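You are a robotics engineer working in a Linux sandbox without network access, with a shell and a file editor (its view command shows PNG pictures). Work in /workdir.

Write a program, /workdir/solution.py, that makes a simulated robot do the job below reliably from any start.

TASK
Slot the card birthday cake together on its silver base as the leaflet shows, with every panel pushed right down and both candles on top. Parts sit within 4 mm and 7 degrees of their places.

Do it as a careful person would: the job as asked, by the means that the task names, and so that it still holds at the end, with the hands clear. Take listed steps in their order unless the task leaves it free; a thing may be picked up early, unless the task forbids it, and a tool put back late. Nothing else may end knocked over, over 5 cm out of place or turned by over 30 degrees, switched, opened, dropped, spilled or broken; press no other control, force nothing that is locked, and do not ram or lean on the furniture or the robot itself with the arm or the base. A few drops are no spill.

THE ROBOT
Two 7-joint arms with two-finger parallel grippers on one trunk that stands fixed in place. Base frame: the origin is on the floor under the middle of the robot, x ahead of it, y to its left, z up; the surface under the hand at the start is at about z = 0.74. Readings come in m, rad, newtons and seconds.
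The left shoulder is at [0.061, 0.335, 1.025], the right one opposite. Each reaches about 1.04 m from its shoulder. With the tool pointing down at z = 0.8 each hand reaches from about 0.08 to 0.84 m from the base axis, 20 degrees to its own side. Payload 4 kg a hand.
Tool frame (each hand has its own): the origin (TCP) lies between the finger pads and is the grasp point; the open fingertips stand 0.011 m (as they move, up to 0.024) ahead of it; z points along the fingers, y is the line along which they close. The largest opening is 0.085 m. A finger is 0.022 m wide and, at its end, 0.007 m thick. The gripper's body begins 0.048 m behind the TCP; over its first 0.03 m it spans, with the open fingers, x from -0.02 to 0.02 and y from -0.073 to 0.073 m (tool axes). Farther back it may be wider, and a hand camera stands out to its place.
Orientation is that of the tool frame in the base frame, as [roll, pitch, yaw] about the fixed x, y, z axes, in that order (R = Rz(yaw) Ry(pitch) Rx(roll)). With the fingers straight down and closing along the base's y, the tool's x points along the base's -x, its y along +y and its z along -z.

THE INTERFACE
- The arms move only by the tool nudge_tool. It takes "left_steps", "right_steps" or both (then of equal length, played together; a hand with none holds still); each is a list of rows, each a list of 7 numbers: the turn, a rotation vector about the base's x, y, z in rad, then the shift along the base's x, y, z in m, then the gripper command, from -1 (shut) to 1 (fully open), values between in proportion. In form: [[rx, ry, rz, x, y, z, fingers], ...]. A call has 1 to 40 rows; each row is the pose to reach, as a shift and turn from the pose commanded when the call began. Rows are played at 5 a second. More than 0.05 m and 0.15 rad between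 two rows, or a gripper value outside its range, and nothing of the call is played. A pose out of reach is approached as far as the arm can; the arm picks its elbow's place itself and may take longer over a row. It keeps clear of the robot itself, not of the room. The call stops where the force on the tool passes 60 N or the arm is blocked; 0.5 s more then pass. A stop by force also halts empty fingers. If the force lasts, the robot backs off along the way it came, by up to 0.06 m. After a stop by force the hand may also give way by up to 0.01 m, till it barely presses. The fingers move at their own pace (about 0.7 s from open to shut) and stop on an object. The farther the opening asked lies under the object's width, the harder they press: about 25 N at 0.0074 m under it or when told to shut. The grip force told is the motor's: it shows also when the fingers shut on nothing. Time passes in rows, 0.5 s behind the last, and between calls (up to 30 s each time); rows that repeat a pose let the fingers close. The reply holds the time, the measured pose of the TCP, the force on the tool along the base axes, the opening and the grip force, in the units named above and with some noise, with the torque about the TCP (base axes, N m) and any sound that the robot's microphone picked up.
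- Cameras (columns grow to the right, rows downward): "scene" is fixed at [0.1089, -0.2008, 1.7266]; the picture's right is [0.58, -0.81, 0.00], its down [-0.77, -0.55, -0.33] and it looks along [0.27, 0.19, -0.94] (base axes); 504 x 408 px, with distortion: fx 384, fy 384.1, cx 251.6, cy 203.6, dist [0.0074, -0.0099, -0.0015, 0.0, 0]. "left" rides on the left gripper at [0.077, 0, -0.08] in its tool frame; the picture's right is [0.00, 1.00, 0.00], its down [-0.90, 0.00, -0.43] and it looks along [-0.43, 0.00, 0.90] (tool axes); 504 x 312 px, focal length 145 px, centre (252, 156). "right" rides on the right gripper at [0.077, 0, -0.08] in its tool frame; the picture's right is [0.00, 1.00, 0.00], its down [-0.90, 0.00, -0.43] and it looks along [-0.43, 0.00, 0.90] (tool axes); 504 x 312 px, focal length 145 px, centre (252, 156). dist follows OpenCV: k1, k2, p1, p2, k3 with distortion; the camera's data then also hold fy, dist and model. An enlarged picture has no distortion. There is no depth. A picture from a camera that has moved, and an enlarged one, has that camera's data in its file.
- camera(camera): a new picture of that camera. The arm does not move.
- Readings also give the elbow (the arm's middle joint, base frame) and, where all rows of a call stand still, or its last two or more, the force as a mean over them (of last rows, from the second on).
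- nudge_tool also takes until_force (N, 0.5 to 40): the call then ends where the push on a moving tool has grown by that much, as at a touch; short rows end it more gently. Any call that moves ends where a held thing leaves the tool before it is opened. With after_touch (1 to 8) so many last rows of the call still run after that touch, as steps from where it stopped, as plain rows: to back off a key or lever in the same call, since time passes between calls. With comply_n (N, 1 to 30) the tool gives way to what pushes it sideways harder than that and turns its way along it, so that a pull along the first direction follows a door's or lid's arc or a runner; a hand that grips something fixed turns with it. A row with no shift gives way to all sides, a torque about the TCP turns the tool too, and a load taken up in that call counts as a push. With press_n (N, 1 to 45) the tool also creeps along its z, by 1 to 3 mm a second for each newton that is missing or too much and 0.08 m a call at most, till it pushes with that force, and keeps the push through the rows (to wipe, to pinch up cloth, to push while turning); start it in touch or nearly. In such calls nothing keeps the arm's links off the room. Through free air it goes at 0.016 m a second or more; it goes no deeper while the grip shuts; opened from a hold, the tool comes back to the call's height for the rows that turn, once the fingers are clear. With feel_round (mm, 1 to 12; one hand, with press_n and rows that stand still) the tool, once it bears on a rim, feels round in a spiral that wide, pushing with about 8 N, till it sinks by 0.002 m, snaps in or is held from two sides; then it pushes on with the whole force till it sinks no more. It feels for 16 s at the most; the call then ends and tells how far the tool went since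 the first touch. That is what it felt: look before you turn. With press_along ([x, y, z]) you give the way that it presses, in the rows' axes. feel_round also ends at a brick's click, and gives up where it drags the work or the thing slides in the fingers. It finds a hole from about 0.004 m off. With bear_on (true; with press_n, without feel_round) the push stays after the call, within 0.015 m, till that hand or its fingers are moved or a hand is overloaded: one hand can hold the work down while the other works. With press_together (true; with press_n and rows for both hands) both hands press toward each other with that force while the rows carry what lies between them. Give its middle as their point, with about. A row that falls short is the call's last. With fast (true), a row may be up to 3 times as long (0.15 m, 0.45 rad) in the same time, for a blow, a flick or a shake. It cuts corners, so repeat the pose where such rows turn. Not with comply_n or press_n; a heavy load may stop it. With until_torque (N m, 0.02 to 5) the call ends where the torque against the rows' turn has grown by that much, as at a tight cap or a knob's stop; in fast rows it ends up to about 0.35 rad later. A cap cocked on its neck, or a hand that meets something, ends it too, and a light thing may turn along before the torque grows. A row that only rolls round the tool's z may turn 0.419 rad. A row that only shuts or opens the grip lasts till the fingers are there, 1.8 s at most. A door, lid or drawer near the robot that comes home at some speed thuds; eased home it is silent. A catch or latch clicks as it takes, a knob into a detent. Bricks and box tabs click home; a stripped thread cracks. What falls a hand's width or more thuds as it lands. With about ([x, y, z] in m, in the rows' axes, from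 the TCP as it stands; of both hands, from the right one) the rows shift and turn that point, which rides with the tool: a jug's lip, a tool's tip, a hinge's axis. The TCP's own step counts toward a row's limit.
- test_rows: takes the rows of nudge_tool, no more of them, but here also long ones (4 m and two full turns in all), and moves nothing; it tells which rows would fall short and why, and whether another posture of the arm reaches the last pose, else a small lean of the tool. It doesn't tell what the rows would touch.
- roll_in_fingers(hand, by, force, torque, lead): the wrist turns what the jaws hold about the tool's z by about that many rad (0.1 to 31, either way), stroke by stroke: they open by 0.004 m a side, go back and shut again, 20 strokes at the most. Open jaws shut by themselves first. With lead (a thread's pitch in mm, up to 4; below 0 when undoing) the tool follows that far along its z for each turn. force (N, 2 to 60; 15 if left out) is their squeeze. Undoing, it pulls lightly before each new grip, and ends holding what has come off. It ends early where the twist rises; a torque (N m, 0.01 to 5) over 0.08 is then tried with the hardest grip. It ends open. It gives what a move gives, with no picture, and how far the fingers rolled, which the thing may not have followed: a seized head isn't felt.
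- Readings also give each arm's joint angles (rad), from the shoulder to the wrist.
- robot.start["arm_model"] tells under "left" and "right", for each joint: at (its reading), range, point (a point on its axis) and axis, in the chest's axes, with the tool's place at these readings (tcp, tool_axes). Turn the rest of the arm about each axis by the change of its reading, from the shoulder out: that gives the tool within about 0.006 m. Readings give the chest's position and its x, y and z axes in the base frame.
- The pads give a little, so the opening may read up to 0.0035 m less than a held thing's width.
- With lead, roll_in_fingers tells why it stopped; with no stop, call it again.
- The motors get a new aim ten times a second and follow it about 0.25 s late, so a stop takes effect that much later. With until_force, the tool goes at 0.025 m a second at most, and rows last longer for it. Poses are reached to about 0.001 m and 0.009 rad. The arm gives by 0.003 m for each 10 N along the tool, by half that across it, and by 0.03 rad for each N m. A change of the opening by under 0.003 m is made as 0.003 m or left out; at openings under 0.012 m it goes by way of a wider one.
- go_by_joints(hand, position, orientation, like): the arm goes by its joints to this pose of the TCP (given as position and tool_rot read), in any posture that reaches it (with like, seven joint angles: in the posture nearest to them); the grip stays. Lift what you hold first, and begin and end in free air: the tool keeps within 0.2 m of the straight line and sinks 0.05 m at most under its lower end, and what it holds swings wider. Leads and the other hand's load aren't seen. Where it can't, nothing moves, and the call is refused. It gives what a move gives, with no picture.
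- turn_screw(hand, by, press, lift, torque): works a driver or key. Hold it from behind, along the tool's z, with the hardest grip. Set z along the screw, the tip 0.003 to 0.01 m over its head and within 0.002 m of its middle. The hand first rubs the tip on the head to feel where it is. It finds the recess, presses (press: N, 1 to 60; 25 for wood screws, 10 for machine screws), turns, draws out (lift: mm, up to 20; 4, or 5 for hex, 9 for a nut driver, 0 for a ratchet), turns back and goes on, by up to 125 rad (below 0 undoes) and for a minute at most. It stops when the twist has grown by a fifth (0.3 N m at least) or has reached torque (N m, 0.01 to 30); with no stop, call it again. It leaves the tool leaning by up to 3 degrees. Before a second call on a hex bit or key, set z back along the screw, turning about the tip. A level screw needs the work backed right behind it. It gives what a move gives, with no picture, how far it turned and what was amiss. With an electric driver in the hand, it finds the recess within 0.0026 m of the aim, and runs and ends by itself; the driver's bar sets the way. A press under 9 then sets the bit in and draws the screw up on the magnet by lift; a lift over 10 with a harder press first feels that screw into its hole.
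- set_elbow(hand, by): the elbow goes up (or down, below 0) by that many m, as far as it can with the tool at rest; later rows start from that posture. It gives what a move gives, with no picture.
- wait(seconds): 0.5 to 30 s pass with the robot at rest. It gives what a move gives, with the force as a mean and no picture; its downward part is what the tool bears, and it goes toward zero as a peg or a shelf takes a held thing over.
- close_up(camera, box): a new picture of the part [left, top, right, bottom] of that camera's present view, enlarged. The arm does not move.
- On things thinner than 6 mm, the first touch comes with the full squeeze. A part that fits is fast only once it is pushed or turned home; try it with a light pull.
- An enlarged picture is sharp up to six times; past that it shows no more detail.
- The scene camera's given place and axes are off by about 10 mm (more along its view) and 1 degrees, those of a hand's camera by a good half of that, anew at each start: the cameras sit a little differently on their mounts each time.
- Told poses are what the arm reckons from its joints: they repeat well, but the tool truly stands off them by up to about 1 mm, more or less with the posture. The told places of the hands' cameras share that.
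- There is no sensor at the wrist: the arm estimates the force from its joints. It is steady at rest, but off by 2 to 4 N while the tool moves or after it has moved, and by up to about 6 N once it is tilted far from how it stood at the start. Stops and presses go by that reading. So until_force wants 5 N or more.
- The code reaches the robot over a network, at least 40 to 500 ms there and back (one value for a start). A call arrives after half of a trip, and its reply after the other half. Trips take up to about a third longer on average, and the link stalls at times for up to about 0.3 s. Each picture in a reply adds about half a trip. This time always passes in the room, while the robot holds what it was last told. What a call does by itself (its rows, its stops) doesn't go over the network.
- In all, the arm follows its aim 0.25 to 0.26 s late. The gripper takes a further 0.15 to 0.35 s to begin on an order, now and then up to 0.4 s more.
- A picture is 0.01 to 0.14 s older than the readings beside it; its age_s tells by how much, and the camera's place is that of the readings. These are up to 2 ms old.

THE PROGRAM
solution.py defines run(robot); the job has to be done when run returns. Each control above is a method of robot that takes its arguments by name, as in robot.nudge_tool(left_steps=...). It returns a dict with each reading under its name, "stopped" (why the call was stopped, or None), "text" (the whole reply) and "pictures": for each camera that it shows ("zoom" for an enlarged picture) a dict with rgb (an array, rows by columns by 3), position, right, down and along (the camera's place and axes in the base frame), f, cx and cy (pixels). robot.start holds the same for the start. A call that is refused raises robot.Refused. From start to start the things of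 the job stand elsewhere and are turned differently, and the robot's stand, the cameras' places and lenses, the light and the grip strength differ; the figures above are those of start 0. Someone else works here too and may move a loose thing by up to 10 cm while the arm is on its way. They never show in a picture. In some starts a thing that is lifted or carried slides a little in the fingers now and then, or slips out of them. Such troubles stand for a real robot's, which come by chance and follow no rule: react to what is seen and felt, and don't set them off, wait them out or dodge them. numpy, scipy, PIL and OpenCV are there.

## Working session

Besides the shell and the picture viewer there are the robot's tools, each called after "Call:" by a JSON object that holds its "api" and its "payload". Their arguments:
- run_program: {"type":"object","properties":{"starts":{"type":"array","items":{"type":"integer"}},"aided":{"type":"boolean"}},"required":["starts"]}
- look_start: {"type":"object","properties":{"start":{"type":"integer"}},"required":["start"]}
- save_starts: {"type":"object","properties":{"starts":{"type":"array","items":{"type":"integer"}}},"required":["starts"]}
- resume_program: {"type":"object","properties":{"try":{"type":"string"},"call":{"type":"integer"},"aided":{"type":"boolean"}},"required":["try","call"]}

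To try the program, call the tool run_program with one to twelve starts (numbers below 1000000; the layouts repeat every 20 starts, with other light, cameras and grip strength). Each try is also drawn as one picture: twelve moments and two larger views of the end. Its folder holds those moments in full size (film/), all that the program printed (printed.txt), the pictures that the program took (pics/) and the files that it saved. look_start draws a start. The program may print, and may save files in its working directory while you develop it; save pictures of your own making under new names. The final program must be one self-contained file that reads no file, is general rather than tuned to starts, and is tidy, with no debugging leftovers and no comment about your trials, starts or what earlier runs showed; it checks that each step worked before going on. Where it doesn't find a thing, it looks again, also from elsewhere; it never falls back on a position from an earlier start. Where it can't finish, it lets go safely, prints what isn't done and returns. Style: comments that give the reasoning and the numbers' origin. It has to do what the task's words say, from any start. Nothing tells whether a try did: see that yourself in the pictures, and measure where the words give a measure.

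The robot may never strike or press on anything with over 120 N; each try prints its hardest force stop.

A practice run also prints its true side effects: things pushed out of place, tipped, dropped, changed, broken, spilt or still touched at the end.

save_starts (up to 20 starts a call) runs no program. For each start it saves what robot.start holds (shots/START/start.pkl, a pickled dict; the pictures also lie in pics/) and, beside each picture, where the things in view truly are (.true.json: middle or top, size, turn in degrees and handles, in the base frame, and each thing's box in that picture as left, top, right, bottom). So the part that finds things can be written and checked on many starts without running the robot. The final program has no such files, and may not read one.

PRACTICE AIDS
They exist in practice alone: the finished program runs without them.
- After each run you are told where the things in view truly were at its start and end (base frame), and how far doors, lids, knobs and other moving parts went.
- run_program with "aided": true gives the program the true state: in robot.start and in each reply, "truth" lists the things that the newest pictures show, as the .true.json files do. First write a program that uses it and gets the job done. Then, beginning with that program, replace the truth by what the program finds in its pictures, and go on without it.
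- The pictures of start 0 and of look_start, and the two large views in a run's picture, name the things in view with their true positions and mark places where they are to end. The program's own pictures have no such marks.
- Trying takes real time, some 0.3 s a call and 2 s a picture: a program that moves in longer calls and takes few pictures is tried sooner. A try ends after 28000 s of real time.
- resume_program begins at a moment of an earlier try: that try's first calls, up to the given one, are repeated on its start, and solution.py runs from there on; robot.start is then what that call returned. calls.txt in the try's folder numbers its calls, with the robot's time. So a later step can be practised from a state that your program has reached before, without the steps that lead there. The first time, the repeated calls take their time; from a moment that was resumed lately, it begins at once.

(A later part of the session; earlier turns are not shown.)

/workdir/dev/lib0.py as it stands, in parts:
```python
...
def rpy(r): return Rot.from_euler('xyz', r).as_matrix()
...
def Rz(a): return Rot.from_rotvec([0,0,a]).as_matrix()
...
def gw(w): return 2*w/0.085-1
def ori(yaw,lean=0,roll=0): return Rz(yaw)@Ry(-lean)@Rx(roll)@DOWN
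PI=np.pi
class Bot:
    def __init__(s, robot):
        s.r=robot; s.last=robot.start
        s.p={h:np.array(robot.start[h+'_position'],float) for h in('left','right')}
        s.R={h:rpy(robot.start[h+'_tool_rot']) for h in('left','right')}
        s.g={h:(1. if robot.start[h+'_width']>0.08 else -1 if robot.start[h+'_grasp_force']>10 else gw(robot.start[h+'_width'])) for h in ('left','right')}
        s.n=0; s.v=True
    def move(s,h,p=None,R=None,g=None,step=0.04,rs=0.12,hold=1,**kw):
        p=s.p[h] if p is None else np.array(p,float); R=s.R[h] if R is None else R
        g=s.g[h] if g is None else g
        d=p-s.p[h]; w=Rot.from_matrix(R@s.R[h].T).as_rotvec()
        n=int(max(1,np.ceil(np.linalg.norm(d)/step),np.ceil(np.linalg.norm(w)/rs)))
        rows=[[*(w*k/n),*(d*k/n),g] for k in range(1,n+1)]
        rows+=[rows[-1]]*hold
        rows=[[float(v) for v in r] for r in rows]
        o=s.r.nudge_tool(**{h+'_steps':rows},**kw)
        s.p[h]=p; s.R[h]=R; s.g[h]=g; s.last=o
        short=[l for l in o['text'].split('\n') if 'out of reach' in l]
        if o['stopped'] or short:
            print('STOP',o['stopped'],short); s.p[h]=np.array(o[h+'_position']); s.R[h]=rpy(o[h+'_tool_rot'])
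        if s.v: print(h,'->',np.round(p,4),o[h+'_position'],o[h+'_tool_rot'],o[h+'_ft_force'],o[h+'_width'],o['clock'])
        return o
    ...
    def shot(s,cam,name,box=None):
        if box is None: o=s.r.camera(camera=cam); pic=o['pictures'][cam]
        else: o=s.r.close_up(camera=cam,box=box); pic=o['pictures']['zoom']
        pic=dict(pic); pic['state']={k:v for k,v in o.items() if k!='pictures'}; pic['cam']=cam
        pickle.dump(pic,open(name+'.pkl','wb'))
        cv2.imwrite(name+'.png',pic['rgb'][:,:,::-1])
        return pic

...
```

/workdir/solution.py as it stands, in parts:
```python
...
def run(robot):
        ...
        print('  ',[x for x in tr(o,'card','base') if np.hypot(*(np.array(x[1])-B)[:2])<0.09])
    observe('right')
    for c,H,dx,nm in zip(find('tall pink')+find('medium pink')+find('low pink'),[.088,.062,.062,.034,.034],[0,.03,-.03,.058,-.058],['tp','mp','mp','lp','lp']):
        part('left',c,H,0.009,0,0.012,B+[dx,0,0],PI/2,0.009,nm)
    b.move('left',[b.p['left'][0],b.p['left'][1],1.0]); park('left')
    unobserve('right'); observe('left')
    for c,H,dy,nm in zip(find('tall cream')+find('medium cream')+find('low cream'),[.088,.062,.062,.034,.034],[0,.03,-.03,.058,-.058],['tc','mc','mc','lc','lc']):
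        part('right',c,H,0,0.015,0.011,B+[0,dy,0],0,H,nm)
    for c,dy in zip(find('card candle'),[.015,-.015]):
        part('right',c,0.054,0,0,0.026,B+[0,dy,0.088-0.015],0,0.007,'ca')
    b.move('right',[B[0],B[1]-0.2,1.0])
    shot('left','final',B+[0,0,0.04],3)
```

View /workdir/view/a.png

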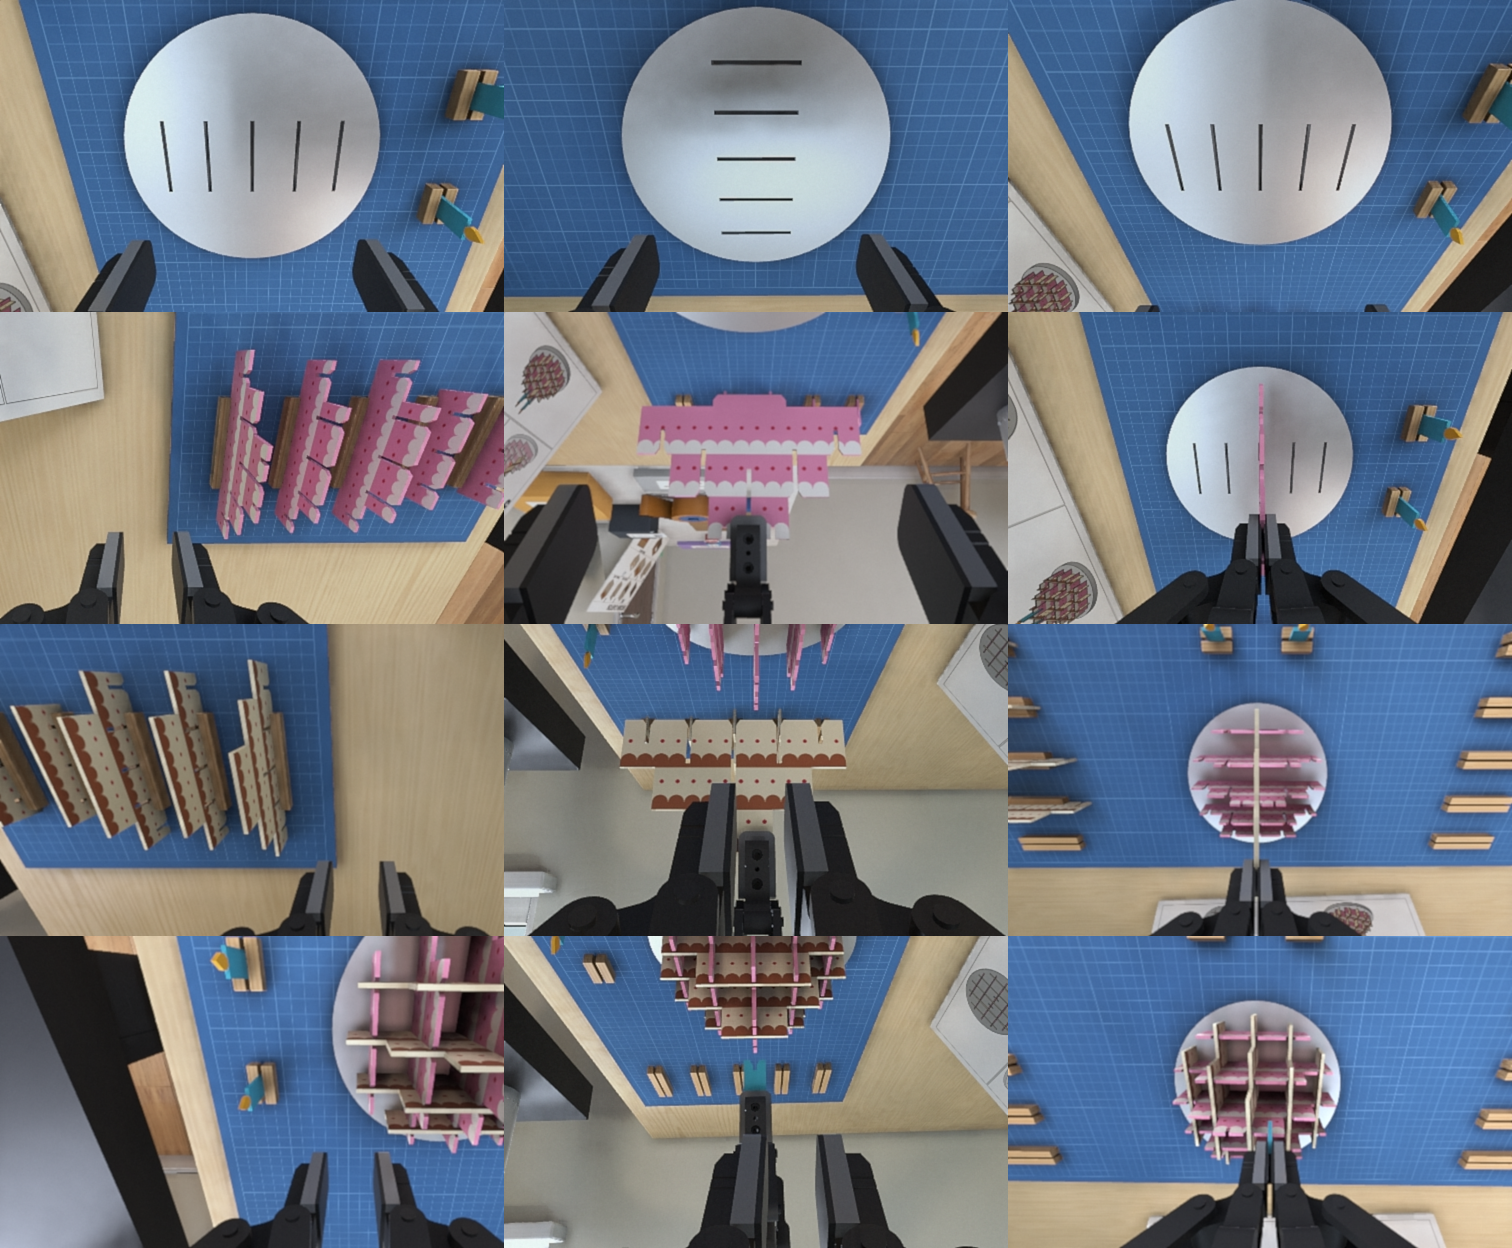

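View /workdir/runs/009_start1/film.png

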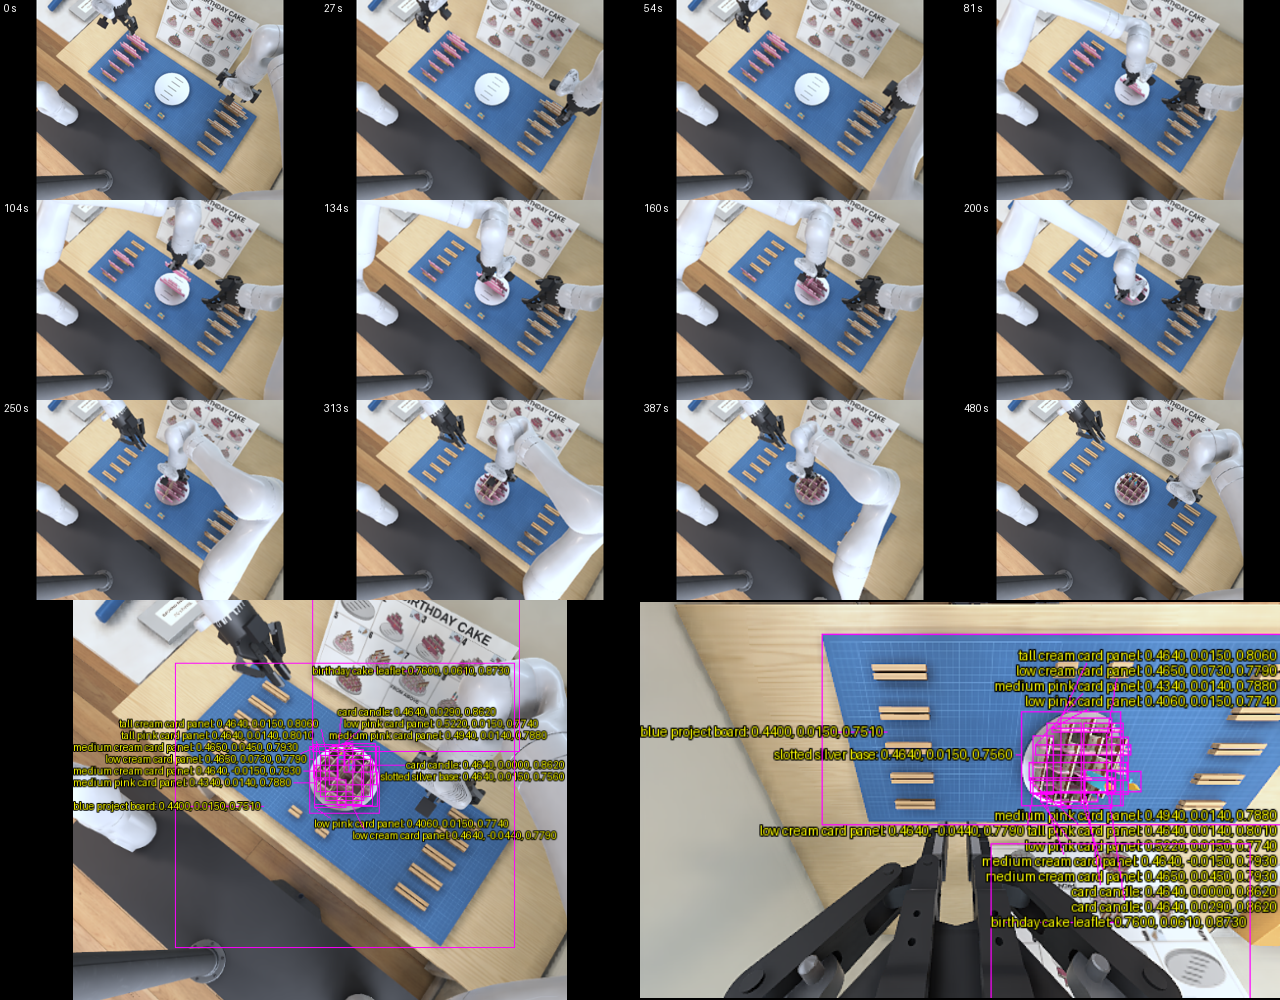

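```bash
cd /workdir; cat > dev/e9.py <<'EOF'
def path(b,h,pts,**kw):
    # pts: list of dict(p,R,g,step,hold)
    p0=b.p[h];R0=b.R[h];p=p0;R=R0;g=b.g[h];poses=[]
    for w in pts:
        q=np.array(w.get('p',p),float);Q=w.get('R',R);g=w.get('g',g)
        d=q-p;r=Rot.from_matrix(Q@R.T).as_rotvec()
        n=int(max(1,np.ceil(np.linalg.norm(d)/w.get('step',0.048)),np.ceil(np.linalg.norm(r)/0.145)))
        poses+=[(p+d*k/n,Rot.from_rotvec(r*k/n).as_matrix()@R,g) for k in range(1,n+1)]
        poses+=[poses[-1]]*w.get('hold',0);p=q;R=Q
    while poses:
        now,poses=poses[:40],poses[40:]
        rows=[[float(v) for v in (*Rot.from_matrix(Q@b.R[h].T).as_rotvec(),*(q-b.p[h]),g)] for q,Q,g in now]
        o=b.r.nudge_tool(**{h+'_steps':rows},**kw); b.last=o
        b.p[h],b.R[h],b.g[h]=now[-1]
        short=[l for l in o['text'].split('\n') if 'out of reach' in l]
        if o['stopped'] or short:
            print('STOP',o['stopped'],short); b.p[h]=np.array(o[h+'_position']); b.R[h]=rpy(o[h+'_tool_rot']); break
    ex=[l for l in o['text'].split('\n') if not l.startswith(('left','right','chest','clock','stops'))]
    if ex: print('TEXT',o['clock'],ex)
    return o
def run(robot):
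    b=Bot(robot); b.v=False
    def T(): return b.last['truth']
    def find(n): return sorted([np.array(t['centre']) for t in T() if t['name'].startswith(n)],key=lambda c:(-c[0],c[1]))
    prev=[None]
    def changes(tag):
        cur=[(t['name'][:12],tuple(t['centre']),t['yaw'],t['tilt']) for t in T()]
        if prev[0] is not None:
            ch=[c for c in cur if not any(c[0]==q[0] and np.abs(np.array(c[1])-q[1]).max()<0.0015 and abs(c[2]-q[2])<1.5 and abs(c[3]-q[3])<1.5 for q in prev[0])]
            print('  ',tag,round(b.last['clock'],1),ch)
        prev[0]=cur
    changes('start')
    def base():
        t=[t for t in T() if t['name'].startswith('slotted')][0]; return np.r_[t['centre'][:2],0.762],np.radians(t['yaw']+90)
    B0,_=base()
    for h,s in(('left',1),('right',-1)): path(b,h,[dict(p=[B0[0],B0[1]+s*0.3,1.05],R=ori(s*PI/2))]); changes('park')
    def part(h,nm,H,tab,off,depth,rel,yaw,catch):
        s=1 if h=='left' else -1
        def pick():
            cs=[c for c in find(nm) if np.hypot(*(c-base()[0])[:2])>0.1]; return cs[0]
        c=pick(); print(nm,c)
        R=ori(s*PI/2); top=0.75+tab+H
        path(b,h,[dict(p=[*b.p[h][:2],max(0.93,b.p[h][2])]),dict(p=[c[0],c[1],0.93],R=R,g=gw(0.022)),dict(p=[c[0],c[1],top+0.06])]); changes('pre')
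        c=pick()
        g=np.r_[c[:2],top+0.024-depth]-R[:,0]*off
        o=path(b,h,[dict(p=g+[0,0,0.03]),dict(p=g,step=0.015,hold=1),dict(g=-1)]); changes('grip %s'%o[h+'_width'])
        up=H+0.024-depth
        B,a=base()
        R=ori(yaw+a); p=B+Rz(a)@rel+[0,0,up]-R[:,0]*off
        o=path(b,h,[dict(p=g+[0,0,0.02],step=0.02),dict(p=[*g[:2],0.865+up+tab])]); changes('lift %s %s'%(o[h+'_width'],o[h+'_position']))
        if o[h+'_width']<0.001: return lost(h)
        o=path(b,h,[dict(p=[*p[:2],0.865+up+tab],R=R),dict(p=p+[0,0,catch+0.006],step=0.03,hold=1)]); changes('hover %s %s'%(o[h+'_width'],o[h+'_position']))
        if o[h+'_width']<0.001: return lost(h)
        t=min([t for t in T() if t['name'].startswith(nm)],key=lambda t:np.linalg.norm(np.array(t['centre'])-(b.p[h]-[0,0,up-(H-tab)/2])))
        e=np.array(t['centre'])-(np.array(o[h+'_position'])+R[:,0]*off-[0,0,up-(H-tab)/2])
        print('   in hand err',np.round(e*1e3,1),t['yaw'],t['tilt'])
        if np.abs(e).max()>0.0025 or t['tilt']>1:
            print('   SLID',t); b.shot('scene','slid%d'%b.last['clock']); b.shot(h,'slidh%d'%b.last['clock'])
        B,a=base()
        R=ori(yaw+a); p=B+Rz(a)@rel+[0,0,up]-R[:,0]*off
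        if np.abs(e).max()>0.0015: p=p-e
        for k,d in enumerate([0,-.7,.7,-1.4,1.4]):
            q=p+R[:,1]*d*1e-3
            o=path(b,h,[dict(p=q+[0,0,catch+0.003],hold=1),dict(p=q+[0,0,catch-0.004],step=0.004,hold=1)])
            if o[h+'_position'][2]<q[2]+catch-0.003: break
        if k: print('   tries',k+1)
        o=path(b,h,[dict(p=q+[0,0,0.002],step=0.012),dict(p=q-[0,0,0.004],step=0.003,hold=1)]); print('   seat',round((o[h+'_position'][2]-q[2])*1e3,1),o[h+'_ft_force'])
        o=path(b,h,[dict(p=q),dict(g=gw(0.014)),dict(p=q+[0,0,0.04],step=0.02)]); changes('done')
        return True
    def lost(h):
        print('LOST'); b.r.wait(seconds=1.0); b.shot('scene','lost%d'%b.last['clock']); b.shot(h,'losth%d'%b.last['clock']); return False
    for nm,H,dx in zip(['tall','medium','medium','low','low'],[.088,.062,.062,.034,.034],[0,.03,-.03,.058,-.058]):
        if not part('left',nm+' pink',H,0.009,0,0.012,[dx,0,0],PI/2,0.009): return
    path(b,'left',[dict(p=[*b.p['left'][:2],1.0]),dict(p=[B0[0],B0[1]+0.35,1.05])])
    for nm,H,dy in zip(['tall','medium','medium','low','low'],[.088,.062,.062,.034,.034],[0,.03,-.03,.058,-.058]):
        if not part('right',nm+' cream',H,0,0.015,0.011,[0,dy,0],0,H): return
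    for dy in [.015,-.015]:
        if not part('right','card candle',0.054,0,0,0.026,[0,dy,0.073],0,0.007): return
    path(b,'right',[dict(p=[*b.p['right'][:2],1.0])])
EOF
cat dev/lib0.py dev/e9.py > solution.py
```

```text
(no output)
```

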